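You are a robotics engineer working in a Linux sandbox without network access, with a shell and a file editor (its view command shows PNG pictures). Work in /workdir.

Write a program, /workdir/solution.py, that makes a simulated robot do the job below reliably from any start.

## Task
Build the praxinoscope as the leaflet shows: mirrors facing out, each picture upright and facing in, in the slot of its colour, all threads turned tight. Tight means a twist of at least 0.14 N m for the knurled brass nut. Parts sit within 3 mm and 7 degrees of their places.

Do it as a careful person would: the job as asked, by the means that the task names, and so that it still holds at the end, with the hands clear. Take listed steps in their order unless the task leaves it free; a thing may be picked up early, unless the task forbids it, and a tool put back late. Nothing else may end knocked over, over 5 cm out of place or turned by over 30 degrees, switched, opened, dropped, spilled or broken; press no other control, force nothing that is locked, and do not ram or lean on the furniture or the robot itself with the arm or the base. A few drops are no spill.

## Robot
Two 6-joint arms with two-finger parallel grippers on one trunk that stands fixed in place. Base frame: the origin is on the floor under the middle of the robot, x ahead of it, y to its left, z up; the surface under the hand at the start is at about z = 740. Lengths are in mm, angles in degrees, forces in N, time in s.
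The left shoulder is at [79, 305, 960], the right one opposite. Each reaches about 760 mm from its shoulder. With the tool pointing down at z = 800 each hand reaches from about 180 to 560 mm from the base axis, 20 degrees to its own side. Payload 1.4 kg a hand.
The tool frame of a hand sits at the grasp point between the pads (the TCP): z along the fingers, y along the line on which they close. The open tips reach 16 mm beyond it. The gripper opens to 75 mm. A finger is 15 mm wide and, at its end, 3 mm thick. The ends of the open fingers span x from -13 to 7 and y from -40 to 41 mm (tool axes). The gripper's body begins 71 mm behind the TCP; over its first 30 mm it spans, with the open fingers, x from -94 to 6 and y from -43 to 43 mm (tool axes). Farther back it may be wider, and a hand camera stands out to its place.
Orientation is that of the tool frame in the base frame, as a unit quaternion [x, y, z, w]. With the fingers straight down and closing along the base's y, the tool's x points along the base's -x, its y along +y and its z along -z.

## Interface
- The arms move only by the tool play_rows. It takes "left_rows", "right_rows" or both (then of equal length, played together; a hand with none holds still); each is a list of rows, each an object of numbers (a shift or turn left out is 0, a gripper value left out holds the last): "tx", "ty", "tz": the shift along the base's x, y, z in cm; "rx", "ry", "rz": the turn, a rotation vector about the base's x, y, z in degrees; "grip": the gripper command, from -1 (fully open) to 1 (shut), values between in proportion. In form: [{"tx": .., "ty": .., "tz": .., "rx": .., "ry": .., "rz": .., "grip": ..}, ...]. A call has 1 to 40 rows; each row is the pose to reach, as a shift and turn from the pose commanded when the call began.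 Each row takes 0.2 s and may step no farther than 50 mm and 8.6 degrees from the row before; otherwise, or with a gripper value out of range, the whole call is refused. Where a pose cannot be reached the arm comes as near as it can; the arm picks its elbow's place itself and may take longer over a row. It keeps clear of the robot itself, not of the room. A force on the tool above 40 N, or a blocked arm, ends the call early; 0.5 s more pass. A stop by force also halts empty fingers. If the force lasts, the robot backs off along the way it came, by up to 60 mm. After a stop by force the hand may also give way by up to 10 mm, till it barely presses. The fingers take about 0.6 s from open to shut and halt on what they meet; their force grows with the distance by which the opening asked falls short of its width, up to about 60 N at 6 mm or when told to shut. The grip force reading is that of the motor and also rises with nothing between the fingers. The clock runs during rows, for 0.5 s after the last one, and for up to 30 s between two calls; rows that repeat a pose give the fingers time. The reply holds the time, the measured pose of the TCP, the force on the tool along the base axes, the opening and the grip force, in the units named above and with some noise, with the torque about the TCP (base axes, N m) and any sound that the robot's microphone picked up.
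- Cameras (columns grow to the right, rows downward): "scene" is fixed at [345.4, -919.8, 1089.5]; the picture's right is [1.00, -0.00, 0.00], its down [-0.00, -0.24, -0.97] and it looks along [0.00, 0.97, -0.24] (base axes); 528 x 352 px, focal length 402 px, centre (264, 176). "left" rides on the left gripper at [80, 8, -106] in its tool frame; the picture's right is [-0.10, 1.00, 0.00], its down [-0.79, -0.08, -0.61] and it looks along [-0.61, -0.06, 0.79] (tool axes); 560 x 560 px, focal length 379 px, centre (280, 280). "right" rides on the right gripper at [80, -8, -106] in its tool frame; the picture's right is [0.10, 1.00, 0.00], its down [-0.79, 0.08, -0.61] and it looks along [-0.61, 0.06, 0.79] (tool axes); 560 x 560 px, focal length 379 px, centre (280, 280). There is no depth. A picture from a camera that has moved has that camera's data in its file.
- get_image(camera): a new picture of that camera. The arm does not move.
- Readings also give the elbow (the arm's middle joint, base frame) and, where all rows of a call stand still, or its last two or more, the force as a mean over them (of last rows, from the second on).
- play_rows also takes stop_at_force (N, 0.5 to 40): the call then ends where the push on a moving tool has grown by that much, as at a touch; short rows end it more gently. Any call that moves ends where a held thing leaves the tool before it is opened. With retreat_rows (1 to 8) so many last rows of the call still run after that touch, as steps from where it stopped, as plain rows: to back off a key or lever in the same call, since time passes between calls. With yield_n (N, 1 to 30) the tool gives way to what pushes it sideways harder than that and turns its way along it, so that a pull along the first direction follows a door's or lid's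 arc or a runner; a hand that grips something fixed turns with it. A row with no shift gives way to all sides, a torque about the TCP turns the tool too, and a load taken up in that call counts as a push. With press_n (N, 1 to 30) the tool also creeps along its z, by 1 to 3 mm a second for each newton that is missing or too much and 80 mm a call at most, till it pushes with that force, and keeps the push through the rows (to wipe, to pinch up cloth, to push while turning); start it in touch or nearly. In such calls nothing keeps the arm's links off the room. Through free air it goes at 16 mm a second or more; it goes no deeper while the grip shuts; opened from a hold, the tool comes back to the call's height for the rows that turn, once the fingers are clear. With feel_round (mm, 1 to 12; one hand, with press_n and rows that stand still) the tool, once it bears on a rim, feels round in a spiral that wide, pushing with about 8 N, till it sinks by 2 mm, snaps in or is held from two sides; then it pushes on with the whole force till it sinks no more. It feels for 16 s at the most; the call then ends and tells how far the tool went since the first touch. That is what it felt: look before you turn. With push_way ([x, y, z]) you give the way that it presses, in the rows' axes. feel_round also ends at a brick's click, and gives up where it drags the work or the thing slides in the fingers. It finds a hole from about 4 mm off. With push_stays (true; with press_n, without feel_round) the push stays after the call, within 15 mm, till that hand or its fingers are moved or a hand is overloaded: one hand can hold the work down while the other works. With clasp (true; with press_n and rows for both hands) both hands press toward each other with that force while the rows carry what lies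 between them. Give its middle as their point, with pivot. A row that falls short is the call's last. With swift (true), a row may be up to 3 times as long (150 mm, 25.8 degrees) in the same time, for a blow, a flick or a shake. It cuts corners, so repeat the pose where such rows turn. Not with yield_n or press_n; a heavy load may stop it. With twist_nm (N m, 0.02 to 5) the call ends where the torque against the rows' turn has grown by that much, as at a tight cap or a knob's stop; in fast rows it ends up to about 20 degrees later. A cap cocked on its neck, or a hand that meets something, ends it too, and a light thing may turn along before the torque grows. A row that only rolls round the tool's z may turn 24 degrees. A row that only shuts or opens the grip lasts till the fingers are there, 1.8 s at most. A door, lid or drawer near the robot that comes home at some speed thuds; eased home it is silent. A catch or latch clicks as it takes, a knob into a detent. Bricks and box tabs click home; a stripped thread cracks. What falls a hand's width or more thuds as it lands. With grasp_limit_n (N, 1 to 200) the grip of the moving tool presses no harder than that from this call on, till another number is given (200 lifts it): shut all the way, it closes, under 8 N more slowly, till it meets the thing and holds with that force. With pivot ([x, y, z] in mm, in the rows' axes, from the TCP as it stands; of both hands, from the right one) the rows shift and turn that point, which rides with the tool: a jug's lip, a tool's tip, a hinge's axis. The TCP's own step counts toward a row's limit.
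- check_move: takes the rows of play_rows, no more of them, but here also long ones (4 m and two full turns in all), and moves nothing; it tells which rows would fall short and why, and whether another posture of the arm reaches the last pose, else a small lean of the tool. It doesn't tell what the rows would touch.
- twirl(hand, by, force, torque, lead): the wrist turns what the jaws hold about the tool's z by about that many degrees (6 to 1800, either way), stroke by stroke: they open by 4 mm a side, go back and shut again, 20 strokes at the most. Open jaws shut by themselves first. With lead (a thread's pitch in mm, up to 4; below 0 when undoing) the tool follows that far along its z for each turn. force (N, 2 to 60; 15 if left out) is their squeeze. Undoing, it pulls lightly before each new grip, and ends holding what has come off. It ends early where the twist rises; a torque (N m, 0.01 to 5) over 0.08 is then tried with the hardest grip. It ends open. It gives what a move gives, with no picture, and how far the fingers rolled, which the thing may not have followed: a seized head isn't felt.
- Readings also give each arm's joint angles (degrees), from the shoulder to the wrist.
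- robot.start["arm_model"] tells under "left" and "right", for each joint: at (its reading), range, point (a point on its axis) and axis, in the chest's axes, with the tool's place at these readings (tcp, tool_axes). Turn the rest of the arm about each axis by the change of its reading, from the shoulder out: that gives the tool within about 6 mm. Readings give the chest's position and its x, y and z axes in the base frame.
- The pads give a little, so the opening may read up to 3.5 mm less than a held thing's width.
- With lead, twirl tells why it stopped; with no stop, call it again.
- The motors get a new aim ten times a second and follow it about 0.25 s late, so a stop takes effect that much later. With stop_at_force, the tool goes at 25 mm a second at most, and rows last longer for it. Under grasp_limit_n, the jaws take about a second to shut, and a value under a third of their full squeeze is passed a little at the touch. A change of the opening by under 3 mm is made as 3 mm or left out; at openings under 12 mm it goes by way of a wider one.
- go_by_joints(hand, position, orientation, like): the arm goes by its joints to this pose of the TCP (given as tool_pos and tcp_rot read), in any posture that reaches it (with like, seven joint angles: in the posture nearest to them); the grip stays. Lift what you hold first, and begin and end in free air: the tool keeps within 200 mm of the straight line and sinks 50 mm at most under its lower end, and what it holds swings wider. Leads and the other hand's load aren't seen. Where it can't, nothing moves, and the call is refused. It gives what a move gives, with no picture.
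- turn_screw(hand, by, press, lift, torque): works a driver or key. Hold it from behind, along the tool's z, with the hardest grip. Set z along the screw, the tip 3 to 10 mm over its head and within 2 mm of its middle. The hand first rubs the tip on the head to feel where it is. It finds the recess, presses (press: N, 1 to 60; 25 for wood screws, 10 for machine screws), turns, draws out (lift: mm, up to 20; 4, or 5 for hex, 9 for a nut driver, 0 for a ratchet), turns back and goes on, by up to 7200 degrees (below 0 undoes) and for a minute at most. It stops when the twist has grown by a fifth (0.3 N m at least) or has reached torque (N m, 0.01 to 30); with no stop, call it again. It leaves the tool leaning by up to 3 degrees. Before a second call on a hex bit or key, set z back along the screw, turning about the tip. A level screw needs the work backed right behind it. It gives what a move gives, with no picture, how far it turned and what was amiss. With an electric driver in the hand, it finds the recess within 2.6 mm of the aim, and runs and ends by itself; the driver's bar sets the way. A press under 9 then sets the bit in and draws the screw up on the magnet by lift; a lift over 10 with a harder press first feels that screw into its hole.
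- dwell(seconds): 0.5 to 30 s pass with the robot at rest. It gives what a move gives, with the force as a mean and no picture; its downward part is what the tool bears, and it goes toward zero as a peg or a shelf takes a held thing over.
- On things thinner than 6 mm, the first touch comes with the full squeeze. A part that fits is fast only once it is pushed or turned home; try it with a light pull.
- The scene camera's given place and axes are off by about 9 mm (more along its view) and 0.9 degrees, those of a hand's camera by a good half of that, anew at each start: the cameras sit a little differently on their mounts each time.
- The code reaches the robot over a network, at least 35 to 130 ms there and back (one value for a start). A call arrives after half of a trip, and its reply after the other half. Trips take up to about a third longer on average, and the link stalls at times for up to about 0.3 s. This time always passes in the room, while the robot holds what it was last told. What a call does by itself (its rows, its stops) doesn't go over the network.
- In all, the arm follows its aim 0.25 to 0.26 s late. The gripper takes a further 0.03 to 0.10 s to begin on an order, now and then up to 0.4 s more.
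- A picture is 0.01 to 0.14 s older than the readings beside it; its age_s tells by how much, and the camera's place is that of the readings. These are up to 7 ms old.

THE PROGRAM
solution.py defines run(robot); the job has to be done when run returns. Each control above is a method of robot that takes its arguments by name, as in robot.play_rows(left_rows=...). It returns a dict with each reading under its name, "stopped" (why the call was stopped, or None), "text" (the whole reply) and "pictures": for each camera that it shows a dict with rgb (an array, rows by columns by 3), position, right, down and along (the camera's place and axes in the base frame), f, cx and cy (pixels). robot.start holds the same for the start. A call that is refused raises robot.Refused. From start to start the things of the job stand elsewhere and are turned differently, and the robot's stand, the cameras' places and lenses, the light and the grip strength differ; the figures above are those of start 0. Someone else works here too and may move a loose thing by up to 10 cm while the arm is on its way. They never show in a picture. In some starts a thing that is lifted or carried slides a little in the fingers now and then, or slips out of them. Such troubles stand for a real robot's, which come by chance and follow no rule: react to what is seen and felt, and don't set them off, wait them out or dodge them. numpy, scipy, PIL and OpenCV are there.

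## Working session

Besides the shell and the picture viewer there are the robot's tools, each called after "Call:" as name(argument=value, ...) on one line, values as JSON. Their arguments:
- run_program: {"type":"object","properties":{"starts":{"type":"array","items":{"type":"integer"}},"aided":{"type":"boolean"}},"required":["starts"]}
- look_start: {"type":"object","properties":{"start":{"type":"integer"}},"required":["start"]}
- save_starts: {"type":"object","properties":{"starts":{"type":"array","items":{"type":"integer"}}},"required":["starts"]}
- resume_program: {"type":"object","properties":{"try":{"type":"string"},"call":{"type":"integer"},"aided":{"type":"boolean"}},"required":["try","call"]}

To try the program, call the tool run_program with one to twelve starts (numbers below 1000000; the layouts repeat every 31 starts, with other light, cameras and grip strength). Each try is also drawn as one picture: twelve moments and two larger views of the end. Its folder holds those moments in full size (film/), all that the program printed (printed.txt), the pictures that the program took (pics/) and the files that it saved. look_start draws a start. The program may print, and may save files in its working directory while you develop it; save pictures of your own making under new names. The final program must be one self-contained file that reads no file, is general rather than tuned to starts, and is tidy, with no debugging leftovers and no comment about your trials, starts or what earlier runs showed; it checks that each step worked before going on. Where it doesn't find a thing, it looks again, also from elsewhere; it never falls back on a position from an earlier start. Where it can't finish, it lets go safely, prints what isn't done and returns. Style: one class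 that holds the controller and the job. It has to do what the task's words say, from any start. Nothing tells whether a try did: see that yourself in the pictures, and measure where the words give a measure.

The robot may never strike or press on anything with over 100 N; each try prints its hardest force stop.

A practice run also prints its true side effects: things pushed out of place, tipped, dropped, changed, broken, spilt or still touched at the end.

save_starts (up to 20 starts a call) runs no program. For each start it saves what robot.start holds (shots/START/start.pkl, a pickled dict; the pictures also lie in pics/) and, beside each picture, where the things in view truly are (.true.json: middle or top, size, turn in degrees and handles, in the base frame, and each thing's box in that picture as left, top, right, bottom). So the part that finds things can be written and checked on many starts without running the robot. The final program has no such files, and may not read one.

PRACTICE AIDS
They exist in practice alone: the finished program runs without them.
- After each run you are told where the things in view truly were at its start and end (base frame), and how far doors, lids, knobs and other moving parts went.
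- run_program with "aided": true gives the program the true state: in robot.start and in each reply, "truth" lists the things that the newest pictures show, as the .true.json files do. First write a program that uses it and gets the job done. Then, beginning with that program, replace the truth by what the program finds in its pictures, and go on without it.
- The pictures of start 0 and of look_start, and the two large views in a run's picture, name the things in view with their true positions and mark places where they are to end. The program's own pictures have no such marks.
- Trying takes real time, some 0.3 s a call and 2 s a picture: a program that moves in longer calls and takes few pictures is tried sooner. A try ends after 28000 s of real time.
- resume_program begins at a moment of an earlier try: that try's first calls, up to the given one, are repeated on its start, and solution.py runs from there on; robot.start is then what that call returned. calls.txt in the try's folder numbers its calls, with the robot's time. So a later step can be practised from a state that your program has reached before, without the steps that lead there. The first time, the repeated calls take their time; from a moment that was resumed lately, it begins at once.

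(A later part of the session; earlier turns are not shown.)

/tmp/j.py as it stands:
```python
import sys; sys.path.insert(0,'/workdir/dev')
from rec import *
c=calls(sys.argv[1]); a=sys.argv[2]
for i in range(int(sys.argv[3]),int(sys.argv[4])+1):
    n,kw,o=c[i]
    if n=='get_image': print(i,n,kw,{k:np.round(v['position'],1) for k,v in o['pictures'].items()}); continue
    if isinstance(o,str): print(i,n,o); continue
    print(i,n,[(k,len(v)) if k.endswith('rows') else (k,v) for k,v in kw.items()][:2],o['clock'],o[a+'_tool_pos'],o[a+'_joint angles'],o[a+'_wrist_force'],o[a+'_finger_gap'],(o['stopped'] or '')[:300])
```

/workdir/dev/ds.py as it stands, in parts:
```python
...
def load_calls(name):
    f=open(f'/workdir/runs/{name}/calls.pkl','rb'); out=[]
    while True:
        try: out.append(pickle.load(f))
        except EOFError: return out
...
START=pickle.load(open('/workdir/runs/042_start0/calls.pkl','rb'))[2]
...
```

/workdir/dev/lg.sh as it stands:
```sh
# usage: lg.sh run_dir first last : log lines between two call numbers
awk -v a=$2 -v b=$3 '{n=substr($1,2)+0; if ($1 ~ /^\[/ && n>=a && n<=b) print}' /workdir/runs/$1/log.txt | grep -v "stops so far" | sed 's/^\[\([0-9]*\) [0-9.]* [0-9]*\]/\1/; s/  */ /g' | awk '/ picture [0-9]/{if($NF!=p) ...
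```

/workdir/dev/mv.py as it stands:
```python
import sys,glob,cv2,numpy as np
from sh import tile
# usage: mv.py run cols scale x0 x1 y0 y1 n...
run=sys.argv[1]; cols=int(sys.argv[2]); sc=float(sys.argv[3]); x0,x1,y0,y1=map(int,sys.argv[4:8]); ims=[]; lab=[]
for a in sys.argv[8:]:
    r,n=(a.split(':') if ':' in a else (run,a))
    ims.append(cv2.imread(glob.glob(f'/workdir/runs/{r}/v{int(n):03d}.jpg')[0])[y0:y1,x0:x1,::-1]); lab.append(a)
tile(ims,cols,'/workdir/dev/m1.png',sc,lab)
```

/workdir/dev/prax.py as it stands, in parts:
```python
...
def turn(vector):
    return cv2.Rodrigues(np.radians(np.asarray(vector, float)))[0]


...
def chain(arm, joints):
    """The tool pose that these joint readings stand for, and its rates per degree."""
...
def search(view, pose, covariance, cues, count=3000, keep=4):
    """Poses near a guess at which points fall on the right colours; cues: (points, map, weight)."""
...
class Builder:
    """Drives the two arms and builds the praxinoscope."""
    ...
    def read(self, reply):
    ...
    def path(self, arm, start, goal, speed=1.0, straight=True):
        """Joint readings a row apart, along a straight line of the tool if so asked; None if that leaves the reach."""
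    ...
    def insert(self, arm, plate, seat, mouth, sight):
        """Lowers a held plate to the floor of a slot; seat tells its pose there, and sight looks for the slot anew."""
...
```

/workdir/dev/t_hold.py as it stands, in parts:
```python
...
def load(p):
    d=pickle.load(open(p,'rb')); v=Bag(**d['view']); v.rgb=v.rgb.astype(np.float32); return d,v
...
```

```bash
cd /workdir/dev; cat > /tmp/ho.py <<'E'
import re,glob,numpy as np
np.set_printoptions(precision=1,suppress=True,linewidth=200)
def arr(s): return np.array([float(x) for x in s.split()])
R=[]
for p in sorted(glob.glob('/workdir/runs/047_*')):
    cur=None; name=None; fresh=False
    for l in open(p+'/log.txt'):
        m=re.search(r'\] take (\w+ \d)',l)
        if m and 'edges' not in l: name=m[1]; fresh=True
        m=re.search(r'^\[(\d+).*\]\s+hold (\S+) (\S+) (\d+) \[(.*?)\] \[(.*?)\]',l)
        if m: cur=dict(run=p[-7:],call=int(m[1]),name=name,fresh=fresh,hs=float(m[2]),ps=float(m[3]),hand=arr(m[5]),hold=arr(m[6]),ev=[]); R.append(cur); fresh=False
        if cur is None: continue
        m=re.search(r'(hover|dipped|down|BLOCKED) (\(.*?\) )?\[(.*?)\]',l)
        if m: cur['ev'].append((m[1],arr(m[3])))
        if 'seated' in l: cur['ok']=True; cur['seated']=l.split('seated')[1].strip(); cur=None
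        elif 'FAILED' in l: cur['ok']=False; cur=None
import pickle; pickle.dump(R,open('/tmp/ho.pkl','wb'))
F=[r for r in R if r['fresh'] and 'ok' in r]
for kind in('mirror','tile'):
  for ok in (True,False):
    S=[r for r in F if r['ok']==ok and r['name'].startswith(kind)]; H=np.array([r['hold'] for r in S])
    print(kind,ok,len(S),'mean',H.mean(0),'sd',H.std(0),'median',np.median(H,0),'score',np.mean([r['hs'] for r in S]).round(2),np.mean([r['ps'] for r in S]).round(2))
for r in F:
    if not r['ok']: print(r['run'],r['call'],r['name'],r['hs'],r['ps'],r['hold'][[0,2,4]],'|',' '.join(f"{e[0][:2]}{e[1][:3]}" for e in r['ev']))
E
python /tmp/ho.py
```

```text
mirror True 78 mean [-0.4 -0.  -0.9 -0.   0.2  0. ] sd [0.6 0.  0.9 0.  0.7 0. ] median [-0.4  0.  -1.   0.   0.3  0. ] score 0.71 0.81
mirror False 18 mean [-1.2  0.  -0.4  0.   0.3  0. ] sd [0.6 0.  1.5 0.  0.6 0. ] median [-1.1  0.  -1.1  0.   0.4  0. ] score 0.72 0.84
tile True 69 mean [-0.7 -0.  -0.5 -0.   0.5  0. ] sd [0.5 0.  0.7 0.  0.6 0. ] median [-0.8  0.  -0.5  0.   0.5  0. ] score 0.66 0.7
tile False 27 mean [-1.  -0.  -0.2  0.   0.8  0. ] sd [0.7 0.  1.5 0.  0.9 0. ] median [-1.  -0.  -0.5 -0.   0.7  0. ] score 0.71 0.73
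start10 497 tile 5 0.76 0.79 [-1.6 -0.2 -0. ] | ho[ 0.  -1.4 15.9] di[ 0.  -1.6 10.6]
start10 554 tile 6 0.7 0.75 [-1.5 -1.   0.5] | ho[-1.3 -0.4 15.2] di[ 0.1 -0.  10.5]
start16 168 mirror 1 0.72 0.64 [-2.  -2.1 -0.5] | ho[ 0.2 -1.5 14.8] di[-0.1 -1.7 13.6]
start16 552 tile 5 0.74 0.75 [-0.1 -1.4  0.8] | ho[ 0.1 -0.2 13.5] di[0.5 1.6 9.8] do[ 0.9  1.9 10.1]
start17 302 mirror 2 0.77 0.94 [-0.3  2.5  1.6] | ho[-1.7  0.1 15.2] di[-2.2 -0.4 14.8]
start17 409 mirror 5 0.69 0.82 [-1.9  2.2  0.6] | ho[-1.  -0.6 15.2] di[0.3 0.3 7.4] do[-0.3  0.2  3.5] do[-0.   0.1  3.2]
start17 464 mirror 6 0.8 0.95 [-2.  -0.4  0.2] | ho[-0.8  1.3 15.6] di[-0.2  0.5 10.8]
start17 694 tile 3 0.83 0.86 [-1.   0.4  0.3] | ho[-0.3 -1.8 14.1] di[-0.4 -2.9 12.8]
start17 832 tile 6 0.76 0.76 [-0.9 -0.4  0.9] | ho[ 0.1 -0.7 15.8] di[ 0.4  0.1 10.8]
start21 191 mirror 3 0.72 0.85 [-2.4 -1.1 -0.4] | ho[-0.8 -1.6 15.3] di[-0.7 -0.8 11.2]
start21 241 mirror 4 0.71 0.86 [-1.6 -1.2 -0.8] | ho[ 0.6 -1.1 14.7] di[ 0.4 -0.9 11.7]
start21 415 tile 1 0.62 0.68 [-1.2 -0.6 -0. ] | ho[-0.3  1.1 15.4] di[-0.2  1.5 10.1] do[-0.3  1.6  9.2]
start21 493 tile 3 0.83 0.75 [-2.4 -2.1  0.6] | ho[-1.2 -0.8 14.6] di[-0.4  0.1  9.3] do[-0.8 -0.4  8.9]
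start21 678 tile 8 0.82 0.71 [-1.1 -0.4  0.1] | ho[-0.4 -1.2 14.9] di[-0.2 -1.1 11.2]
start24 342 mirror 8 0.76 0.86 [-1.1 -1.1  0.6] | ho[ 0.9  1.2 14.8] di[ 0.5  1.1 10.9]
start24 448 tile 3 0.82 0.72 [-1.5 -1.9 -0. ] | ho[-1.  -0.2 14.7] di[ 0.3 -0.1  8.8] do[ 0.  -0.4  8.4]
start24 501 tile 4 0.57 0.62 [-1.5 -0.9 -0.1] | ho[-0.3  1.2 14.8] di[-0.2  0.2 12. ]
start24 576 tile 6 0.72 0.77 [-1.3 -0.3  0.8] | ho[-0.4 -0.1 15.6] di[-0.4  0.2 15. ]
start24 657 tile 7 0.7 0.73 [0.1 4.3 3.3] | ho[-0.2 -0.6 13.6] di[-0.5 -0.4  7.9] do[-0.5 -0.9  6.3] do[-0.5 -0.4  5. ]
start24 706 tile 8 0.82 0.72 [-1.  -0.4  0.6] | 
start27 278 mirror 6 0.79 0.92 [-0.5 -0.8  0.4] | ho[-1.3 -0.3 14.6] di[-2.3 -0.5 11.2]
start27 353 mirror 8 0.76 0.93 [-1.1 -1.2  0.2] | ho[-2.1  0.5 15.9] di[ 0.2 -1.2 11. ]
start27 480 tile 4 0.37 0.51 [-0.7 -0.9 -0.3] | ho[ 1.   0.1 14.6] di[ 0.5  0.7 10.8]
start28 308 mirror 7 0.75 0.83 [-1.5 -0.8 -0.1] | ho[ 0.   0.8 14.7] di[-0.1  0.1 12.2]
start28 457 tile 4 0.71 0.68 [-2.3 -0.5  0.5] | ho[-0.4 -1.5 15.5] di[ 0.1 -0.4 11. ]
start28 547 tile 7 0.7 0.69 [-2.1 -1.1  0.7] | ho[ 0.2  0.  15.2] di[-0.9 -0.1  9.2] do[0.1 0.  8.3]
start29 277 mirror 6 0.58 0.63 [-0.8  2.4  0.4] | ho[-0.6 -0.2 14.5] di[-0.1  1.2 10.8]
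start29 326 mirror 7 0.76 0.9 [-0.9 -1.1  0.4] | ho[-0.5  0.8 14.9] di[-0.4  0.5 12. ]
start29 388 mirror 8 0.59 0.63 [-1.2  1.7  1.3] | ho[-0.8 -0.7 15.6] di[ 0.5  0.1 10.6]
start29 442 tile 1 0.62 0.78 [ 0.8 -1.1  1.4] | 
start29 625 tile 6 0.71 0.8 [-0.9 -0.7  1. ] | ho[ 1.  -1.7 16.7] di[ 0.3 -0.  10.9]
start29 703 tile 8 0.74 0.8 [-0.7 -0.2  1.1] | ho[ 3.6  0.5 20.1] di[ 2.1  0.1 11.8]
_start4 448 tile 4 0.74 0.74 [-1.3  4.5  3.9] | ho[-0.1 -0.3 13.8] di[0.6 1.  8.1] do[ 0.1 -0.2  6.9] do[ 0.1 -0.2  6.2]
_start4 494 tile 5 0.77 0.7 [-0.3  0.2  0.9] | ho[ 0.2 -1.4 14.7] di[-0.3 -0.9  9.1] do[-0.1 -1.1  4.6] do[-0.2 -1.9  3.1]
_start4 579 tile 7 0.72 0.72 [-0.5  0.1  0.8] | ho[-1.4 -2.  14.9] di[-1.2 -1.4 11.5]
_start5 214 mirror 3 0.76 0.95 [-0.6 -1.2  0.4] | ho[ 0.   0.3 14.9] di[0.8 0.2 7.3] do[0.2 0.3 4.3] do[0.2 0.6 3.1]
_start5 261 mirror 4 0.63 0.74 [-1.3 -1.6 -0.1] | ho[-0.9 -0.9 15.6] di[0.9 0.9 9.7] do[ 0.3 -0.4  4.3] do[ 0.8 -0.3  3. ]
_start5 312 mirror 5 0.64 0.74 [-0.6 -1.9  0.4] | ho[-0.1 -1.8 14.2] di[ 0.5 -1.1 11. ]
_start5 414 mirror 8 0.79 0.94 [-0.7 -1.3  0.5] | ho[-0.2  1.1 15.4] di[-1.1 -0.1 11. ]
_start5 460 tile 1 0.8 0.71 [-0.4 -1.   1. ] | ho[ 3.6  0.4 21. ] di[ 3.4  0.3 17. ]
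_start5 582 tile 5 0.6 0.59 [-0.8 -0.7  0.8] | ho[-1.3  0.  15.1] di[0.2 0.2 8. ] do[-0.5  0.6  5.4] do[-0.4  0.5  4.5]
_start8 402 mirror 8 0.79 0.94 [-0.6  0.1  0.7] | ho[-0.5  0.4 14. ] di[-1.9  1.2 11.8]
_start8 468 tile 1 0.55 0.72 [-0.6  0.3 -0.2] | ho[-2.   0.4 15.6] di[-1.8  0.5 15.4]
_start8 531 tile 2 0.71 0.77 [-0.6 -0.7  0.7] | ho[-0.8 -1.  15.5] di[-0.1 -0.1  7.8] do[-0.1 -0.5  4.1] do[-0.2 -0.6  2.7]
_start8 805 tile 8 0.67 0.79 [-2.1  0.5  0.5] | ho[-1.6 -3.2 18.6] di[-2.  -3.5 18.6]
```

```bash
cd /workdir/dev; export OMP_NUM_THREADS=1; sh lg.sh 047_start8 180 192 150; sh lg.sh 047_start8 214 221 150; sh lg.sh 047_start8 348 354 150; python /tmp/j.py 047_start8 right 183 191 | cut -c1-170; python /tmp/j.py 047_start8 left 183 191 | cut -c1-170; python - <<'E'
from ds import *
b=Builder(Bag(start=START))
for a in b.arms.values(): print(a.points,a.axes,a.at,a.limits.T,a.home[:3,3])
E
```

```text
180 rack 0.77 352 [-0.82 0.04 -0.47 0.17 0.16 -0.03] (0, 0)
(v34) 180 racked 0.76 44 [-0.15 0.05 -0.03 0.03 0.2 -0.1 ]
182 before closing [ 0.45 0.05 0.06 0.08 -0.19 0.21]
183 closed 3.4 [ 0.42 0.34 0.05 0.06 -0.21 0.34]
184 present 0.8 30.0 -15
[187 395.7] REPLY None {'the right forearm leant on something, up to 7 N': ''}
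188 hold 0.72 0.76 31 [-4.93 0.7 1.11 -0.32 -0.52 0.2 ] [-0.64 -0. -0.37 0.02 -2.3 -0.01]
(v35) [189 401.4] REPLY None {'the right forearm leant on something, up to 4 N': ''}
192 sight foot 0.82 559 [ 1.38 -0.28 -0.56 -0.1 -0.06 0. ] (0, 0, 0)
(v36) 
214 before closing [ 0.26 0.09 -0.62 0.08 -0.03 0.35]
215 closed 3.4 [ 0.13 0.88 -1.63 -0.01 -0.04 0.47]
216 present 0.79 30.0 -15
[219 469.3] REPLY None {'the right forearm leant on something, up to 5 N': ''}
220 hold 0.73 0.83 27 [-3.92 0.97 2.1 -0.33 -0.5 0.19] [-1.07 0. -0.89 -0.01 -0.77 -0.01]
(v40) 
348 closed 3.4 [-0.21 -0.06 -0.34 0.2 0.24 0.13]
349 present 0.78 30.0 -15
[352 739.9] REPLY None {'the right forearm leant on something, up to 5 N': ''}
353 hold 0.74 0.83 27 [-2.24 -0.01 1.07 -0.29 -0.47 0.24] [-1.45 0.01 1.14 -0.02 0.24 -0.02]
(v64) 
183 play_rows [('left_rows', 4), ('grasp_limit_n', 30)] 377.8 [256.9, -427.6, 990.7] [-33.8, 6.4, 0.0, 96.6, 82.6, 89.1, 1.3] [-1.9, 1.7, -1.9] 43.4 
184 play_rows [('left_rows', 4)] 379.2 [256.9, -427.6, 990.8] [-33.8, 6.5, 0.0, 96.6, 82.6, 89.1, 1.3] [-2.1, 1.8, -2.0] 43.4 
185 play_rows [('left_rows', 40)] 388.4 [256.8, -427.6, 990.8] [-33.8, 6.5, 0.0, 96.6, 82.6, 89.1, 1.3] [-2.3, 0.5, -1.8] 43.4 
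186 play_rows [('left_rows', 6)] 390.2 [256.8, -427.7, 990.8] [-33.8, 6.5, 0.0, 96.6, 82.6, 89.1, 1.3] [-1.9, 1.6, -1.3] 43.4 
187 play_rows [('right_rows', 24)] 395.7 [307.5, 139.8, 1022.5] [65.4, 41.1, 0.0, 41.5, 70.1, 111.8, 29.2] [-1.4, -6.7, -2.6] 43.4 
188 get_image {'camera': 'right'} {'right': array([ 200.5,   72.6, 1065.6])}
189 play_rows [('right_rows', 24)] 401.4 [255.3, -425.4, 990.7] [-33.4, 6.1, 0.0, 97.0, 82.7, 89.5, 1.8] [-4.2, 4.7, -4.2] 43.4 
190 play_rows [('left_rows', 40)] 410.5 [255.8, -426.3, 990.9] [-33.5, 6.2, 0.0, 96.8, 82.7, 89.5, 1.7] [-2.3, 2.3, -2.3] 43.4 
191 play_rows [('left_rows', 4)] 411.9 [255.8, -426.4, 991.0] [-33.5, 6.2, 0.0, 96.8, 82.7, 89.5, 1.7] [-1.5, 3.2, -2.1] 43.4 
183 play_rows [('left_rows', 4), ('grasp_limit_n', 30)] 377.8 [387.3, 322.6, 800.2] [3.8, 26.7, 0.0, 115.2, 40.5, 90.1, -87.3] [-1.1, 0.2, -0.6] 3.4 
184 play_rows [('left_rows', 4)] 379.2 [388.5, 322.6, 824.9] [3.8, 23.6, 0.0, 113.0, 45.6, 90.2, -87.3] [-0.7, 0.3, -3.3] 3.4 
185 play_rows [('left_rows', 40)] 388.4 [419.3, 241.7, 885.1] [2.5, 25.0, 0.0, 95.8, 61.4, 90.5, 87.1] [5.7, 0.8, -0.4] 3.4 
186 play_rows [('left_rows', 6)] 390.2 [422.1, 231.5, 891.1] [4.5, 22.5, 0.0, 97.9, 62.0, 90.6, 107.6] [3.0, 0.6, -1.4] 3.4 
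187 play_rows [('right_rows', 24)] 395.7 [422.3, 233.8, 891.1] [4.1, 22.4, 0.0, 97.9, 62.0, 90.6, 107.6] [5.1, 1.2, 0.1] 3.4 
188 get_image {'camera': 'right'} {'right': array([ 200.5,   72.6, 1065.6])}
189 play_rows [('right_rows', 24)] 401.4 [421.9, 233.0, 891.4] [4.2, 22.4, 0.0, 98.0, 62.0, 90.6, 107.6] [4.3, 0.7, 0.0] 3.4 
190 play_rows [('left_rows', 40)] 410.5 [356.7, 90.9, 974.5] [36.4, 33.1, 0.0, 63.3, 85.5, 90.4, -8.4] [-5.1, 5.3, -3.2] 3.4 
191 play_rows [('left_rows', 4)] 411.9 [369.4, 78.2, 924.1] [37.0, 36.8, 0.0, 68.8, 76.0, 90.4, -10.5] [2.6, -1.4, 2.5] 3.4 
[[  60.   299.9  919. ]
 [  79.2  305.4  959.9]
 [ 108.7  313.8 1222.1]
 [ 351.3  382.9 1219.1]
 [ 388.4  393.5 1144.7]
 [ 350.   382.8 1109.8]] [[ 0.    0.   -1.  ]
 [-0.27  0.96  0.  ]
 [-0.27  0.96  0.  ]
 [-0.27  0.96  0.  ]
 [ 0.96  0.27 -0.01]
 [ 0.01 -0.    1.  ]] [-15.91   6.67  97.77  76.24  90.4  -15.66] [[-145.5  -85.5   24.   -85.5    4.5 -115.5]
 [ 170.5  115.5  172.5   85.5  175.5  115.5]] [304.2 383.1 979.4]
[[  60.  -300.1  919. ]
 [  79.7 -296.9  959.9]
 [  96.  -294.3 1223.4]
 [ 345.1 -254.3 1221.4]
 [ 385.1 -247.9 1148. ]
 [ 346.5 -253.8 1112.2]] [[ 0.    0.    1.  ]
 [-0.16  0.99  0.  ]
 [-0.16  0.99  0.  ]
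 [-0.16  0.99  0.  ]
 [-0.99 -0.16 -0.01]
 [ 0.01  0.01 -1.  ]] [  9.12   3.58 100.62  75.01  89.49   9.06] [[-145.5  -85.5   24.   -85.5    4.5 -115.5]
 [ 170.5  115.5  172.5   85.5  175.5  115.5]] [ 304.1 -252.4  980.6]
```

```bash
cd /workdir/dev; export OMP_NUM_THREADS=1; cat > /tmp/aa.py <<'E'
import sys; sys.path.insert(0,'/workdir/dev')
from ds import *
def skeleton(arm,joints):
    rotation, place, points = np.eye(3), np.zeros(3), []
    for axis, point, angle in zip(arm.axes, arm.points, joints - arm.at):
        points.append(rotation @ point + place)
        rotation = rotation @ turn(axis * angle)
        place = points[-1] - rotation @ point
    return np.array(points+[chain(arm,joints)[0][:3,3]])
for name,idx in(('047_start8',(187,189,219,352)),('047_start16',(156,162,167)),('047_start17',(348,))):
    C=load_calls(name); b=Builder(Bag(start=C[0][2]))
    for i in idx:
        o=C[i][2]; b.read(o); print(name,i,[k for k in o if 'leant' in k or 'reach' in k],o['text'][-300:] if 0 else '')
        for k in o:
            if 'reach' in k: print(o[k])
        for a in b.arms.values(): print(a.name,a.joints,o[a.name+'_elbow'],skeleton(a,a.joints)[2:].round().tolist())
E
python /tmp/aa.py; grep -h " present " /workdir/runs/047_*/log.txt | awk '{print $(NF-1), $NF}' | sort | uniq -c | sort -k1 -n -r | head -30; python mv.py 047_start8 3 0.42 0 1120 0 900 35 40 64
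```

```text
047_start8 187 ['the right forearm leant on something, up to 7 N'] 
left [  4.1   22.43  97.89  61.99  90.61 107.6 ] [179.9, 291.1, 1204.0] [[180.0, 291.0, 1204.0], [422.0, 274.0, 1132.0], [458.0, 272.0, 1057.0], [417.0, 275.0, 1023.0], [422.0, 234.0, 891.0]]
right [ 65.38  41.07  41.51  70.12 111.79  29.24] [141.0, -124.0, 1158.8] [[141.0, -124.0, 1159.0], [239.0, 90.0, 1250.0], [267.0, 152.0, 1203.0], [271.0, 129.0, 1155.0], [308.0, 140.0, 1023.0]]
047_start8 189 ['the right forearm leant on something, up to 4 N'] 
left [  4.22  22.35  97.94  62.    90.6  107.58] [179.9, 291.1, 1204.0] [[180.0, 291.0, 1204.0], [421.0, 273.0, 1132.0], [458.0, 271.0, 1057.0], [417.0, 274.0, 1023.0], [422.0, 233.0, 891.0]]
right [-33.42   6.12  97.03  82.72  89.47   1.78] [100.0, -327.1, 1222.1] [[100.0, -327.0, 1223.0], [311.0, -465.0, 1225.0], [337.0, -483.0, 1148.0], [302.0, -459.0, 1116.0], [255.0, -425.0, 991.0]]
047_start8 219 ['the right forearm leant on something, up to 5 N'] 
left [  4.11  22.13  97.82  61.81  90.62 107.91] [179.1, 291.9, 1204.9] [[179.0, 291.0, 1205.0], [421.0, 274.0, 1134.0], [458.0, 271.0, 1059.0], [417.0, 275.0, 1025.0], [424.0, 234.0, 893.0]]
right [ 65.41  41.12  41.2   69.71 111.58  29.1 ] [140.9, -123.8, 1159.0] [[141.0, -124.0, 1159.0], [238.0, 90.0, 1251.0], [267.0, 153.0, 1204.0], [271.0, 130.0, 1157.0], [308.0, 142.0, 1024.0]]
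047_start8 352 ['the right forearm leant on something, up to 5 N'] 
left [  4.33  22.08  98.18  61.78  90.27 107.81] [179.2, 291.0, 1204.9] [[179.0, 291.0, 1205.0], [420.0, 273.0, 1133.0], [457.0, 270.0, 1058.0], [416.0, 273.0, 1024.0], [422.0, 231.0, 892.0]]
right [ 65.2   41.41  40.53  69.23 111.5   28.86] [140.8, -123.0, 1158.0] [[142.0, -123.0, 1158.0], [240.0, 89.0, 1252.0], [269.0, 153.0, 1206.0], [273.0, 131.0, 1158.0], [311.0, 145.0, 1026.0]]
047_start16 156 [] 
left [  20.5    17.6   104.18   58.69   91.62 -111.42] [153.9, 265.1, 1211.9] [[154.0, 265.0, 1212.0], [378.0, 181.0, 1134.0], [415.0, 167.0, 1059.0], [378.0, 182.0, 1024.0], [407.0, 219.0, 894.0]]
right [ 34.97  44.12  43.24  69.42  45.55 -85.89] [227.0, -183.0, 1149.9] [[227.0, -183.0, 1150.0], [425.0, -44.0, 1221.0], [479.0, -7.0, 1168.0], [443.0, -2.0, 1130.0], [446.0, 74.0, 1014.0]]
047_start16 162 ['right hand out of reach, approached as far as the arm can'] 
row 26 (row 26: the arm would meet the other arm; short by 20.0 mm and 3.0 degrees)
left [  9.74  19.09 101.82  59.52  90.98 102.62] [164.8, 282.0, 1208.9] [[165.0, 282.0, 1209.0], [402.0, 241.0, 1135.0], [441.0, 235.0, 1061.0], [402.0, 242.0, 1026.0], [403.0, 200.0, 894.0]]
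right [ 69.33  26.61  64.92  54.8  116.2   30.1 ] [109.2, -170.8, 1196.0] [[109.0, -171.0, 1196.0], [196.0, 60.0, 1249.0], [222.0, 129.0, 1210.0], [231.0, 109.0, 1162.0], [280.0, 132.0, 1035.0]]
047_start16 167 [] 
left [  9.44  18.72 102.04  59.5   91.1  102.59] [162.9, 282.9, 1210.0] [[163.0, 283.0, 1210.0], [401.0, 243.0, 1136.0], [440.0, 237.0, 1062.0], [401.0, 244.0, 1027.0], [403.0, 203.0, 895.0]]
right [ 70.77  20.67  78.71  39.81 117.02  28.3 ] [97.1, -193.0, 1207.0] [[97.0, -193.0, 1207.0], [180.0, 44.0, 1226.0], [206.0, 118.0, 1196.0], [218.0, 104.0, 1146.0], [274.0, 141.0, 1026.0]]
047_start17 348 ['right hand out of reach, approached as far as the arm can'] 
row 24 (row 24: the arm would meet the other arm; short by 4.0 mm and 1.0 degrees)
left [  7.5   21.88  99.28  62.23  89.39 111.29] [177.0, 284.0, 1204.9] [[177.0, 285.0, 1205.0], [416.0, 253.0, 1129.0], [451.0, 249.0, 1053.0], [409.0, 254.0, 1020.0], [412.0, 211.0, 889.0]]
right [ 67.29  31.44  56.18  61.71 115.43  33.69] [121.1, -154.1, 1185.0] [[121.0, -154.0, 1185.0], [214.0, 69.0, 1255.0], [242.0, 135.0, 1212.0], [249.0, 113.0, 1164.0], [294.0, 131.0, 1035.0]]
     71 -75.0 0
     68 75.0 0
     40 -120.0 -15
     32 120.0 15
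     13 30.0 -15
      6 -120.0 0
      6 -105.0 0
      5 30.0 -30
      5 -105.0 -15
```

View /workdir/runs/047_start8/film.png

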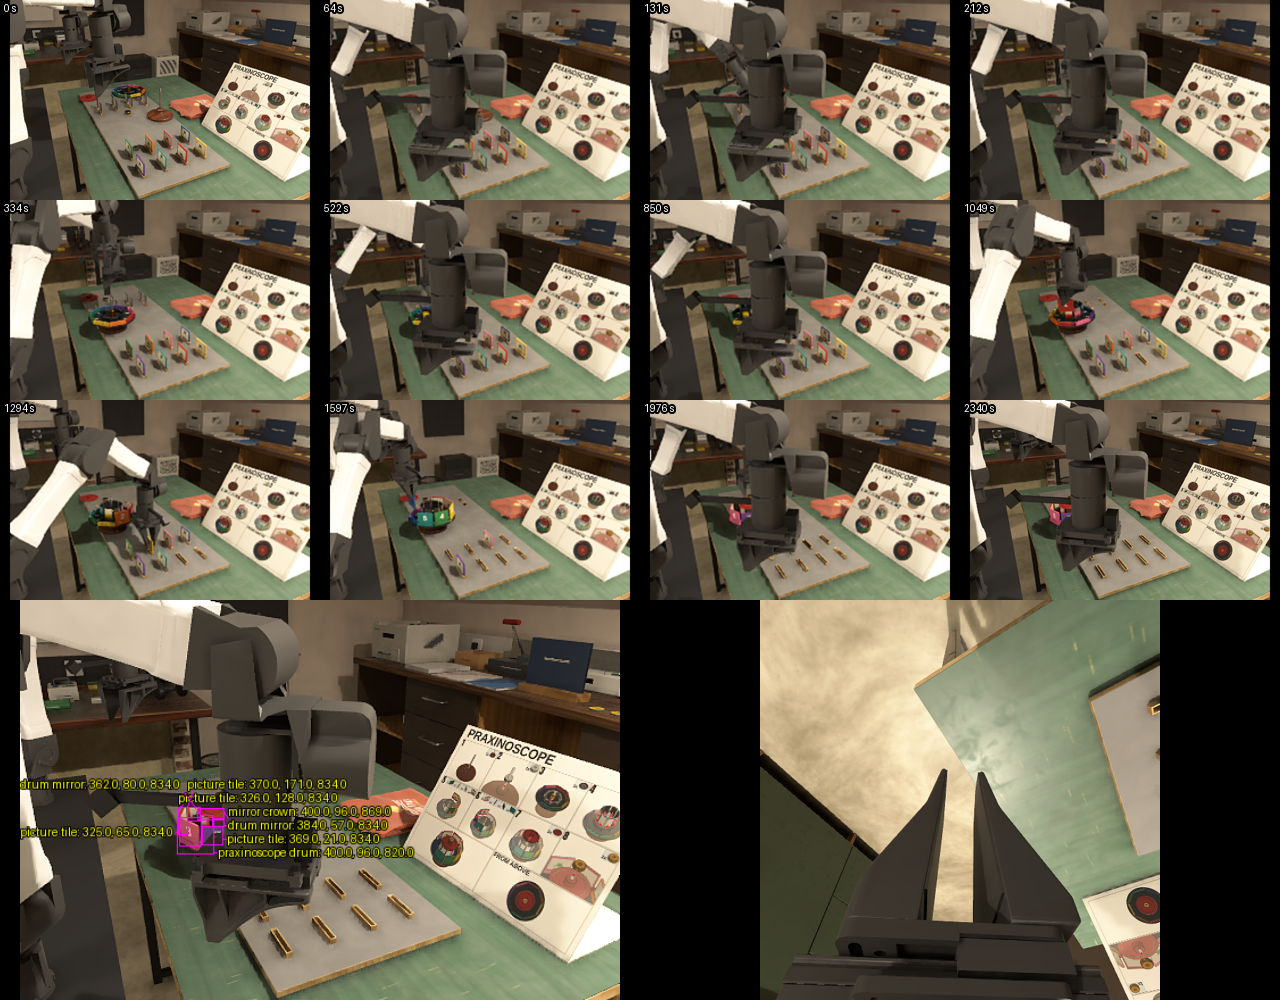

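```bash
cd /workdir/dev; cat > /tmp/ho2.py <<'E'
import pickle,numpy as np
np.set_printoptions(precision=1,suppress=True,linewidth=200)
R=pickle.load(open('/tmp/ho.pkl','rb'))
F=[r for r in R if r['fresh'] and 'ok' in r]
for kind in('mirror','tile'):
    for run in sorted({r['run'] for r in F}):
        S=[r for r in F if r['run']==run and r['name'].startswith(kind)]
        print(kind,run,' '.join(f"{r['hold'][0]+np.radians(r['hold'][4])*32:5.1f}{' ' if r['ok'] else '*'}" for r in S),'|',' '.join(f"{r['hold'][2]:4.1f}{' ' if r['ok'] else '*'}" for r in S))
G=[r for r in R if not r['fresh'] and 'ok' in r]
print(len(G),sum(r['ok'] for r in G))
for r in G:
    print(r['run'],r['call'],r['name'],r['ok'],r['hold'][[0,2,4]],'|',' '.join(f"{e[0][:2]}{e[1][2]:.0f}" for e in r['ev']))
E
python /tmp/ho2.py
```

```text
mirror _start4  -0.3    0.3   -1.1   -0.4    0.8   -0.1   -0.1   -0.1  | -1.7  -1.3  -0.9  -0.7  -1.1  -1.0  -1.2  -3.4 
mirror _start5  -0.6   -0.9   -0.4*  -1.3*  -0.4*  -0.3    0.2   -0.4* | -1.3  -1.4  -1.2* -1.6* -1.9* -2.2  -2.1  -1.3*
mirror _start7  -0.2    0.8   -0.1    0.3    0.8    0.1    0.8    0.7  | -1.1  -1.3  -1.2  -1.2  -1.0  -0.7  -1.2  -1.1 
mirror _start8  -0.8   -1.9   -1.5   -0.6   -0.1   -0.7   -1.3   -0.2* | -0.8  -0.4  -0.9  -0.6   0.1  -0.9   1.1   0.1*
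mirror start10   0.3    0.3    0.1   -1.1   -0.2    0.1    0.3    0.1  | -1.3  -0.7  -1.3  -1.4  -0.8  -0.3  -0.2  -0.6 
mirror start16  -2.3*  -2.2    0.8    0.2    1.4    1.4    0.6   -2.1  | -2.1* -1.2  -1.3  -1.3  -1.4  -1.0  -1.0  -3.9 
mirror start17   0.0    0.6*  -2.0   -0.2   -1.6*  -1.9*  -0.2   -1.4  | -1.0   2.5* -0.3  -0.7   2.2* -0.4* -0.2   0.1 
mirror start21   0.2   -1.1   -2.6*  -2.0*   1.0    1.0   -0.1    0.9  |  0.1  -0.9  -1.1* -1.2* -0.8  -0.9  -0.1   0.0 
mirror start24   0.7    0.4    0.2   -0.9   -1.3   -1.0   -0.1   -0.7* | -1.1  -1.2  -1.1  -1.9  -1.9  -1.7  -1.5  -1.1*
mirror start27  -0.5   -0.2    0.1   -0.4   -0.4   -0.3*  -0.6   -1.0* | -1.9  -1.1  -1.1  -0.8  -1.0  -0.8* -1.1  -1.2*
mirror start28  -0.9   -0.6   -0.1   -0.9   -0.9   -0.7   -1.6*  -0.6  | -1.8  -0.9  -0.4  -0.8  -1.7  -0.9  -0.8* -0.5 
mirror start29  -0.4   -0.8   -0.5   -0.7    0.5   -0.5*  -0.7*  -0.5* |  2.0   2.0  -0.6  -0.1  -0.1   2.4* -1.1*  1.7*
tile _start4  -0.5    0.3   -1.1    0.9*   0.2*   1.3    0.0*   0.1  | -0.6   0.2  -2.0   4.5*  0.2* -2.9   0.1*  0.2 
tile _start5   0.1*  -0.5   -0.0   -1.3   -0.3*  -0.6   -1.4   -0.3  | -1.0*  0.8   0.3  -0.7  -0.7* -1.4  -0.6  -0.6 
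tile _start7   0.9   -1.2   -0.5   -0.1   -0.8   -0.2   -0.5    1.2  |  0.2   0.4  -0.2  -0.5  -0.4  -1.1  -1.0  -0.1 
tile _start8  -0.7*  -0.2*  -0.2    0.1   -1.3    0.6   -0.2   -1.8* |  0.3* -0.7*  0.3  -0.2  -0.6  -0.1   0.3   0.5*
tile start10   0.1   -0.3   -0.5    0.0   -1.6*  -1.3*  -1.0   -1.2  | -1.1  -0.6   0.2  -0.3  -0.2* -1.0* -0.4  -0.2 
tile start16  -0.4   -0.1   -0.5   -0.4    0.3*   0.8   -1.1    0.2  | -1.4  -1.7  -0.8  -0.1  -1.4* -1.1  -1.4  -1.3 
tile start17  -1.7   -0.1   -0.8*  -0.1    0.2   -0.4*  -0.5   -0.7  | -1.0  -0.1   0.4* -1.3  -0.7  -0.4*  0.0   0.2 
tile start21  -1.2*  -0.4   -2.0*  -0.7   -1.1   -1.6    0.2   -1.0* | -0.6* -0.3  -2.1* -0.8  -0.9   0.8  -1.1  -0.4*
tile start24  -0.6    0.4   -1.5*  -1.5*  -0.0   -0.9*   2.0*  -0.7* | -0.7   0.1  -1.9* -0.9* -0.9  -0.3*  4.3* -0.4*
tile start27  -0.7   -0.4   -1.4   -0.8*  -0.8   -1.1   -0.2   -0.7  | -0.6  -0.4  -0.0  -0.9* -0.5  -2.3  -0.7  -1.1 
tile start28  -0.6    0.3   -0.6   -2.0*  -1.0   -0.7   -1.8*  -0.7  | -0.2  -0.5  -1.1  -0.5* -0.6  -0.4  -1.1* -0.1 
tile start29   1.6*  -1.0   -0.8   -1.2   -0.6   -0.3*  -0.3   -0.1* | -1.1* -1.3  -0.1   0.1  -0.4  -0.7*  1.3  -0.2*
51 45
start10 512 tile 5 True [-1.5 -0.2  0.1] | ho14 di8 do6 do1
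start10 568 tile 6 True [-1.3 -1.4  0.8] | ho14 di8 do4 do0
start16 185 mirror 1 True [-2.8  1.2  0.6] | ho15 di9 do4 do0
start16 573 tile 5 True [0.2 2.2 3.1] | ho15 di10 do3 do1
start17 321 mirror 2 True [-0.3  2.5  1.7] | ho15 di6 do5 do0
start17 427 mirror 5 True [-1.8  2.5  0.9] | ho16 di12 ho15 di10 do4 do-0
start17 481 mirror 6 True [-2.  -0.5  0.2] | ho16 di8 do3 do0
start17 713 tile 3 True [-0.9  0.5  0.3] | ho17 di8 do2 do-1
start17 851 tile 6 False [-0.6 -0.2  0.9] | ho9 di9 do6 do5 ho16 di10 do6 do4 ho12 di8 do6 do5
start17 897 tile 6 False [0.5 4.4 3.3] | ho18 di9 do7 do6 ho15 di10 do7 do6 ho15 di9 do7 do6
start17 941 tile 6 False [0.9 5.2 3.4] | ho16 di8 do6 do5 ho15 di10 do6 do5 ho15 di8 do6 do6
start17 983 tile 6 True [0.4 5.6 2.4] | ho17 di9 do3 do0
start21 212 mirror 3 True [-2.4 -1.2 -0.4] | ho15 di9 do3 do1
start21 259 mirror 4 True [-2.1 -1.3  0.1] | ho16 di8 do4 do0
start21 434 tile 1 True [-1.1 -0.3  0.9] | ho16 di9 do3 do-1
start21 512 tile 3 True [-2.5 -2.4  1. ] | ho15 di9 do5 do1
start21 695 tile 8 True [-1.  -0.9  0.6] | ho13 di8 do4 do0
start24 357 mirror 8 True [-0.9 -1.1  0.1] | ho15 di8 do4 do1
start24 466 tile 3 True [-1.3 -2.5  0.6] | ho15 di8 do4 do1
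start24 520 tile 4 True [-1.6  0.5  1.2] | ho15 di7 do2 do0
start24 595 tile 6 False [-0.8  5.9  4.7] | ho16 di15 ho16 di16 ho17 di16
start24 632 tile 6 True [0.4 3.1 2.4] | ho14 di7 do5 do1
start24 679 tile 7 True [-0.3  3.8  3.4] | ho15 di8 do4 do1
start24 725 tile 8 True [-1.   0.1 -0.1] | ho14 di7 do1 do-0
start27 294 mirror 6 True [-0.5 -0.9  0.2] | ho14 di9 do3 do0
start27 372 mirror 8 True [-1.1 -1.3  0.2] | ho14 di7 do2 do0
start27 495 tile 4 True [-0.7 -0.8 -0.1] | ho15 di9 do6 do-0
start28 323 mirror 7 True [-1.7 -0.5  0.6] | ho15 di7 do4 do1
start28 473 tile 4 True [-2.4 -0.4  0.3] | ho15 di8 do4 do-1
start28 569 tile 7 True [-1.9 -1.1  0.8] | ho14 di8 do5 do-1
start29 296 mirror 6 True [-0.5  2.3  0.5] | ho14 di8 do3 do-0
start29 341 mirror 7 False [-1.1 -1.2  0.4] | BL44
start29 350 mirror 7 True [ 0.  -0.   0.2] | ho15 di11 ho15 di11 ho15 di9 do5 do-0
start29 409 mirror 8 True [-0.8  1.6  0. ] | ho17 di8 do3 do-0
start29 461 tile 1 False [ 0.8 -2.  -0.8] | 
start29 482 tile 1 True [-0.1  0.3 -0. ] | ho12 di11 ho15 di10 do2 do-0
start29 644 tile 6 True [-0.9 -1.2  1.3] | ho19 di10 do5 do-0
start29 722 tile 8 True [-0.8  0.1  0.4] | ho14 di8 do3 do-2
_start4 470 tile 4 True [-1.2  4.6  3.9] | ho16 di8 do5 do-0
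_start4 512 tile 5 True [-0.   2.9  2.7] | ho15 di8 do3 do0
_start4 598 tile 7 True [-0.7 -0.2  0.8] | ho15 di8 do4 do1
_start5 236 mirror 3 True [-0.7  2.1  2.1] | ho16 di9 do4 do1
_start5 283 mirror 4 True [-1.4  1.9  1.9] | ho15 di10 do4 do1
_start5 331 mirror 5 True [-0.8 -1.4  0.9] | ho15 di8 do4 do1
_start5 433 mirror 8 True [-0.8 -1.4  0.6] | ho15 di9 do4 do1
_start5 478 tile 1 True [-0.4 -0.9  1. ] | ho15 di8 do1 do0
_start5 605 tile 5 True [-0.2  4.5  4.2] | ho15 di8 do5 do0
_start8 422 mirror 8 True [-0.6  0.2  0.7] | ho15 di12 ho15 di8 do3 do-0
_start8 489 tile 1 True [-0.3  3.3  2. ] | ho16 di11 ho15 di11 ho15 di8 do6 do-1
_start8 552 tile 2 True [0.  5.  3.8] | ho16 di8 do2 do-1
_start8 823 tile 8 True [-1.7  4.3  4.4] | ho12 di9 do2 do-1
```

```bash
cd /workdir; grep -H "WATCH moved" runs/*/log.txt | cut -c1-140 | head -30; echo; grep -h " seated " runs/047_*/log.txt | sed 's/.*seated //' | awk '{print $1, $2}' | sort -n | awk '{a[NR]=$0} END{for(i=1;i<=12;i++) print a[i]; print "n",NR, "median", a[int(NR/2)]}'; sh dev/lg.sh 047_start8 840 885 130; sh dev/lg.sh 047_start29 436 468 130
```

```text
runs/032_start0/log.txt:[29] WATCH moved praxinoscope foot [469. -48. 823.] [454.  47. 823.] 0
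runs/032_start30/log.txt:[59] WATCH moved thrust bearing [383. -51. 927.] [346.  23. 911.] 1
runs/037_start30/log.txt:[580] WATCH moved praxinoscope foot [352.  26. 827.] [346.  30. 823.] 0
runs/037_start30/log.txt:[580] WATCH moved praxinoscope drum [352.  26. 824.] [346.  30. 820.] 0
runs/037_start30/log.txt:[581] WATCH moved praxinoscope foot [346.  30. 823.] [335.  46. 823.] 0
runs/037_start30/log.txt:[581] WATCH moved praxinoscope drum [346.  30. 820.] [335.  47. 820.] 0
runs/037_start30/log.txt:[594] WATCH moved praxinoscope foot [335.  47. 823.] [342.  45. 827.] 6
runs/037_start30/log.txt:[594] WATCH moved praxinoscope drum [335.  47. 820.] [342.  46. 824.] 6
runs/037_start30/log.txt:[594] WATCH moved mirror crown [335.  47. 869.] [347.  45. 873.] 6
runs/037_start30/log.txt:[594] WATCH moved knurled brass nut [335.  47. 893.] [350.  44. 897.] 6
runs/037_start30/log.txt:[596] WATCH moved praxinoscope foot [342.  45. 827.] [338.  46. 825.] 2
runs/037_start30/log.txt:[596] WATCH moved praxinoscope drum [342.  46. 824.] [338.  46. 822.] 2
runs/037_start30/log.txt:[597] WATCH moved praxinoscope foot [338.  46. 825.] [335.  47. 823.] 0
runs/037_start30/log.txt:[600] WATCH moved praxinoscope foot [335.  47. 823.] [342.  46. 827.] 6
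runs/037_start30/log.txt:[600] WATCH moved praxinoscope drum [336.  46. 820.] [342.  46. 823.] 6
runs/037_start30/log.txt:[600] WATCH moved mirror crown [335.  47. 869.] [347.  45. 872.] 6
runs/037_start30/log.txt:[602] WATCH moved praxinoscope foot [342.  46. 827.] [338.  46. 825.] 2
runs/037_start30/log.txt:[602] WATCH moved praxinoscope drum [342.  46. 823.] [339.  46. 821.] 2
runs/037_start30/log.txt:[603] WATCH moved praxinoscope drum [339.  46. 821.] [336.  46. 820.] 0
runs/037_start30/log.txt:[606] WATCH moved praxinoscope foot [336.  46. 823.] [343.  45. 827.] 6
runs/037_start30/log.txt:[606] WATCH moved praxinoscope drum [336.  46. 820.] [343.  45. 824.] 6
runs/037_start30/log.txt:[606] WATCH moved mirror crown [335.  46. 869.] [349.  44. 873.] 6
runs/037_start30/log.txt:[608] WATCH moved praxinoscope foot [343.  45. 827.] [339.  46. 825.] 2
runs/037_start30/log.txt:[608] WATCH moved praxinoscope drum [344.  45. 824.] [339.  46. 822.] 2
runs/037_start30/log.txt:[609] WATCH moved praxinoscope foot [339.  46. 825.] [336.  46. 823.] 0
runs/037_start30/log.txt:[609] WATCH moved praxinoscope drum [339.  46. 822.] [336.  46. 820.] 0
runs/037_start30/log.txt:[612] WATCH moved praxinoscope foot [336.  46. 823.] [343.  45. 827.] 6
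runs/037_start30/log.txt:[612] WATCH moved praxinoscope drum [336.  46. 820.] [343.  45. 824.] 6
runs/037_start30/log.txt:[612] WATCH moved mirror crown [336.  46. 869.] [348.  45. 872.] 6
runs/037_start30/log.txt:[614] WATCH moved praxinoscope foot [343.  45. 827.] [339.  46. 824.] 2

0.43 60
0.48 60
0.48 60
0.5 60
0.5 60
0.5 60
0.51 60
0.51 60
0.52 60
0.53 60
0.53 60
0.53 60
n 192 median 0.66 60
842 sight foot 0.68 524 [-0.4 -0.06 0.81 0.04 0. 0.04] (0, 0, 0)
(v149) 842 seated 0.72 81 [ 0.29 0.43 0.02 -0.04 -0.31 -0.18]
842 CHECKPOINT 842 tile 8 of 8
842 fetch cap left 0.14 46 lean 5 [375.1 462.63 755.69]
845 sight cap 0.83 183 [-0.29 0.71 -0.7 0.1 0.03 0. ] (0, 0, 0)
(v150) 847 sight cap 0.14 168 [-2.99 -3.93 -1.01 -0.1 -0.03 -0. ] (4, 4, 4)
(v151) 847 FAILED the cap the cap is not where it was seen
847 CHECKPOINT 847 failed the cap
849 fetch cap left 0.28 46 lean 5 [452.46 486.56 755.12]
851 sight cap 0.84 182 [ 4.74 1.98 0.67 0.04 -0.01 0. ] (0, 0, 0)
(v152) 853 sight cap 0.77 168 [0.37 0.35 0.38 0.1 0.03 0. ] (0, 0, 0)
(v153) 857 before closing [-0.72 0.51 0.69 -0.08 0.26 0.11]
858 closed 24.7 [-1.01 0.59 0.49 -0.04 0.18 0.24]
860 inspect cap 0.73 142 [-0.23 0.02 -0.51 0.09 -0.14 -0.01] 0 0
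(v154) 862 inspect cap 0.75 142 [ 0.03 -0.04 -0.08 0.02 -0.07 -0. ] 0 0
(v155) 862 sight foot 0.67 427 [-4.77 0.72 -0.27 0.24 0.24 -0.08] (0, 0, 0)
866 inspect cap 0.76 142 [ 0.07 0.01 -0.1 0.03 0.04 -0. ] 0 0
(v156) 866 sight foot 0.67 451 [-0.04 -0.64 -0.03 -0.06 0.03 -0.03] (0, 0, 0)
872 thread [0. 0.] -6.31 -11.69
873 slide 1.45 [0.1 0.18]
874 slide 0.04 [ 0.25 -0.11]
875 slide -0.17 [ 0.32 -0.4 ]
879 sight foot 0.43 693 [ 1.38 -0.7 1.19 -0.03 -0.14 2.99] (4, 4, 4)
(v157) 879 FAILED the cap the foot is not where it was seen
879 CHECKPOINT 879 failed the cap
881 find foot [401.93 95.84 755. ] 0
(v158) 883 find foot [401.93 95.84 755. ] 80
(v159) 883 CHECKPOINT 883 the cap
883 fetch nut left 0.27 48 lean 0 [445.42 391.51 755.78]
885 sight nut 0.7 78 [-0.03 0.48 0.13 0.01 0.02 -0. ] (0, 0, 0)
(v160) 
437 before closing [ 0.1 -0.32 -0.41 -0.41 -0.22 0.16]
438 closed 3.4 [ 0. -0.52 -0.49 -0.38 -0.26 0.03]
439 present 0.61 -120.0 0
442 hold 0.62 0.78 54 [ 0.59 1.36 -4.41 0.57 -0.82 -0.41] [ 0.84 0. -1.13 0.03 1.36 0.02]
(v79) 445 sight foot 0.69 460 [ 5.12 6.95 0.23 0.96 -0.72 -0.08] (4, 4, 0)
(v80) 448 sight foot 0.26 336 [-3.23 4.2 -2.81 -1.01 0.27 0.68] (4, 4, 4)
(v81) 448 FAILED tile 1 of 8 the slot for tile 1 is not where it was seen
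448 CHECKPOINT 448 failed tile 1 of 8
449 FAILED tile 1 of 8 the right arm has no clear way to [ 250. -440. 990.]
449 CHECKPOINT 449 failed tile 1 of 8
450 FAILED tile 1 of 8 the right arm has no clear way to [ 250. -440. 990.]
450 CHECKPOINT 450 failed tile 1 of 8
454 find foot [352.45 27.09 755. ] 0
(v82) 456 find foot [352.45 27.09 755. ] 80
(v83) 456 present 0.57 -120.0 0
461 hold 0.6 0.73 55 [-0.01 0.33 -2.28 -0.3 0.53 0.22] [ 0.8 0.02 -1.96 -0.06 -0.75 -0.02]
(v84) 464 sight foot 0.69 434 [ 2.33 3.81 2.46 0.29 -0.5 -0.04] (0, 0, 0)
(v85) 465 FAILED tile 1 of 8 the right arm cannot reach [433. 41. 866.]
465 CHECKPOINT 465 failed tile 1 of 8
466 turn drum -30 -30.0 left mirror 1
```

```bash
cd /workdir/dev; export OMP_NUM_THREADS=1; python /tmp/j.py 047_start29 right 442 466 | cut -c1-175; sh lg.sh 047_start29 466 490 120;  python mv.py 047_start29 3 0.42 0 1120 0 900 80 81 85
```

```text
442 get_image {'camera': 'left'} {'left': array([ 491.8,  128.4, 1035.1])}
443 play_rows [('left_rows', 31)] 963.5 [374.7, -124.6, 891.3] [36.1, 15.1, 0.0, 108.4, 52.6, 90.8, -110.5] [2.6, 1.3, 0.1] 3.4 
444 play_rows [('right_rows', 21)] 968.5 [420.3, 44.1, 912.2] [48.3, 53.9, 0.0, 41.4, 75.4, 91.4, -55.1] [5.7, 6.6, 2.5] 3.4 
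445 get_image {'camera': 'right'} {'right': array([ 432.9,  -43.1, 1012.1])}
446 play_rows [('right_rows', 4)] 971.8 [422.0, 52.9, 892.2] [48.6, 58.5, 0.0, 37.2, 76.0, 90.7, -54.5] [-6.4, -8.2, -1.9] 3.4 
447 play_rows [('right_rows', 7)] 973.8 [440.6, 70.3, 874.0] [48.2, 66.1, 0.0, 26.8, 76.2, 90.2, -55.1] [-10.2, -11.1, -3.3] 3.4 
448 get_image {'camera': 'right'} {'right': array([452.8, -20.1, 970. ])}
449 play_rows [('right_rows', 7)] 977.4 [429.4, 61.2, 896.4] [48.5, 58.4, 0.0, 36.6, 74.0, 90.3, -55.2] [5.8, 6.7, 3.4] 3.4 
450 play_rows [('right_rows', 8)] 980.4 [444.5, 77.5, 921.3] [48.4, 61.6, 0.0, 25.3, 76.6, 90.2, -55.2] [-7.9, -9.9, -4.8] 3.4 
451 play_rows [('right_rows', 7)] 983.0 [435.1, 70.4, 943.9] [48.7, 54.8, 0.0, 33.3, 74.6, 90.3, -55.1] [6.2, 7.5, 3.4] 3.4 
452 play_rows [('right_rows', 30)] 989.7 [247.4, -450.0, 988.3] [-37.9, -1.6, 0.0, 103.6, 73.4, 91.1, 0.0] [-1.0, 1.6, -2.4] 3.4 
453 play_rows [('left_rows', 15)] 993.3 [247.4, -450.0, 988.4] [-37.9, -1.5, 0.0, 103.6, 73.4, 91.1, 0.0] [-0.8, 2.0, -1.5] 3.4 
454 get_image {'camera': 'left'} {'left': array([ 286. ,  111.7, 1057.8])}
455 play_rows [('left_rows', 16)] 997.5 [247.5, -450.1, 988.5] [-37.9, -1.5, 0.0, 103.6, 73.4, 91.1, 0.0] [-0.7, 1.6, -2.3] 3.4 
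456 get_image {'camera': 'left'} {'left': array([ 277.7,  -10.5, 1067.3])}
457 play_rows [('left_rows', 15)] 1002.5 [247.6, -450.3, 988.7] [-38.0, -1.5, 0.0, 103.5, 73.4, 91.1, 0.0] [-1.6, 1.0, -1.3] 3.4 
458 play_rows [('right_rows', 40)] 1011.3 [373.0, -131.4, 891.5] [35.6, 14.7, 0.0, 108.9, 52.3, 90.8, -104.7] [-6.2, -5.0, -1.0] 3.4 
459 play_rows [('right_rows', 2)] 1012.3 [377.4, -120.8, 887.6] [36.3, 16.4, 0.0, 107.7, 52.1, 90.7, -109.9] [-3.6, -2.8, -0.4] 3.4 
460 play_rows [('left_rows', 31)] 1019.1 [377.8, -120.2, 887.8] [36.3, 16.4, 0.0, 107.6, 52.1, 90.7, -110.2] [-0.9, -1.5, -1.5] 3.4 
461 get_image {'camera': 'left'} {'left': array([ 493.2,  131.8, 1034.8])}
462 play_rows [('left_rows', 31)] 1026.2 [377.9, -119.9, 887.9] [36.4, 16.4, 0.0, 107.6, 52.1, 90.7, -110.2] [-0.8, -1.4, 0.9] 3.4 
463 play_rows [('right_rows', 21)] 1031.1 [422.9, 47.0, 911.6] [48.4, 54.1, 0.0, 41.3, 74.6, 91.7, -55.1] [10.9, 11.5, 3.0] 3.4 
464 get_image {'camera': 'right'} {'right': array([ 434.2,  -40.9, 1009.4])}
465 play_rows [('right_rows', 5)] 1032.9 [424.9, 52.8, 892.2] [48.6, 60.0, 0.0, 34.5, 77.4, 91.5, -54.6] [1.8, 1.8, 0.6] 3.4 
466 play_rows [('right_rows', 5)] 1034.5 [413.2, 41.6, 910.6] [48.7, 54.2, 0.0, 41.2, 77.0, 91.6, -54.3] [8.0, 9.1, -0.1] 3.4 
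466 turn drum -30 -30.0 left mirror 1
469 sight foot 0.8 625 [-3.55 -5.66 -1.09 -0.6 0.34 -0.1 ] (0, 0, 0)
(v86) 472 before closing [-0.27 0.29 -1.1 -0.32 0.22 0.4 ]
473 closed 3.4 [-0.28 0.15 -1.13 -0.26 0.23 0.43]
477 sight foot 0.77 627 [ 0.11 0.32 0.74 -0.08 0.06 0.66] (0, 0, 0)
(v87) 477 present 0.54 -120.0 0
482 hold 0.62 0.76 57 [ 0.82 0.66 -2.36 -0.26 0.62 0.18] [-0.11 0.03 0.32 -0.07 -0.01 -0.02]
(v88) 485 sight foot 0.68 476 [ 1.55 6.3 -0.08 0.77 -0.14 -0.07] (0, 4, 0)
(v89) 488 sight foot 0.62 316 [-1.48 -1.36 -0.78 -0.08 0.14 0.15] (0, 0, 0)
(v90) 
```

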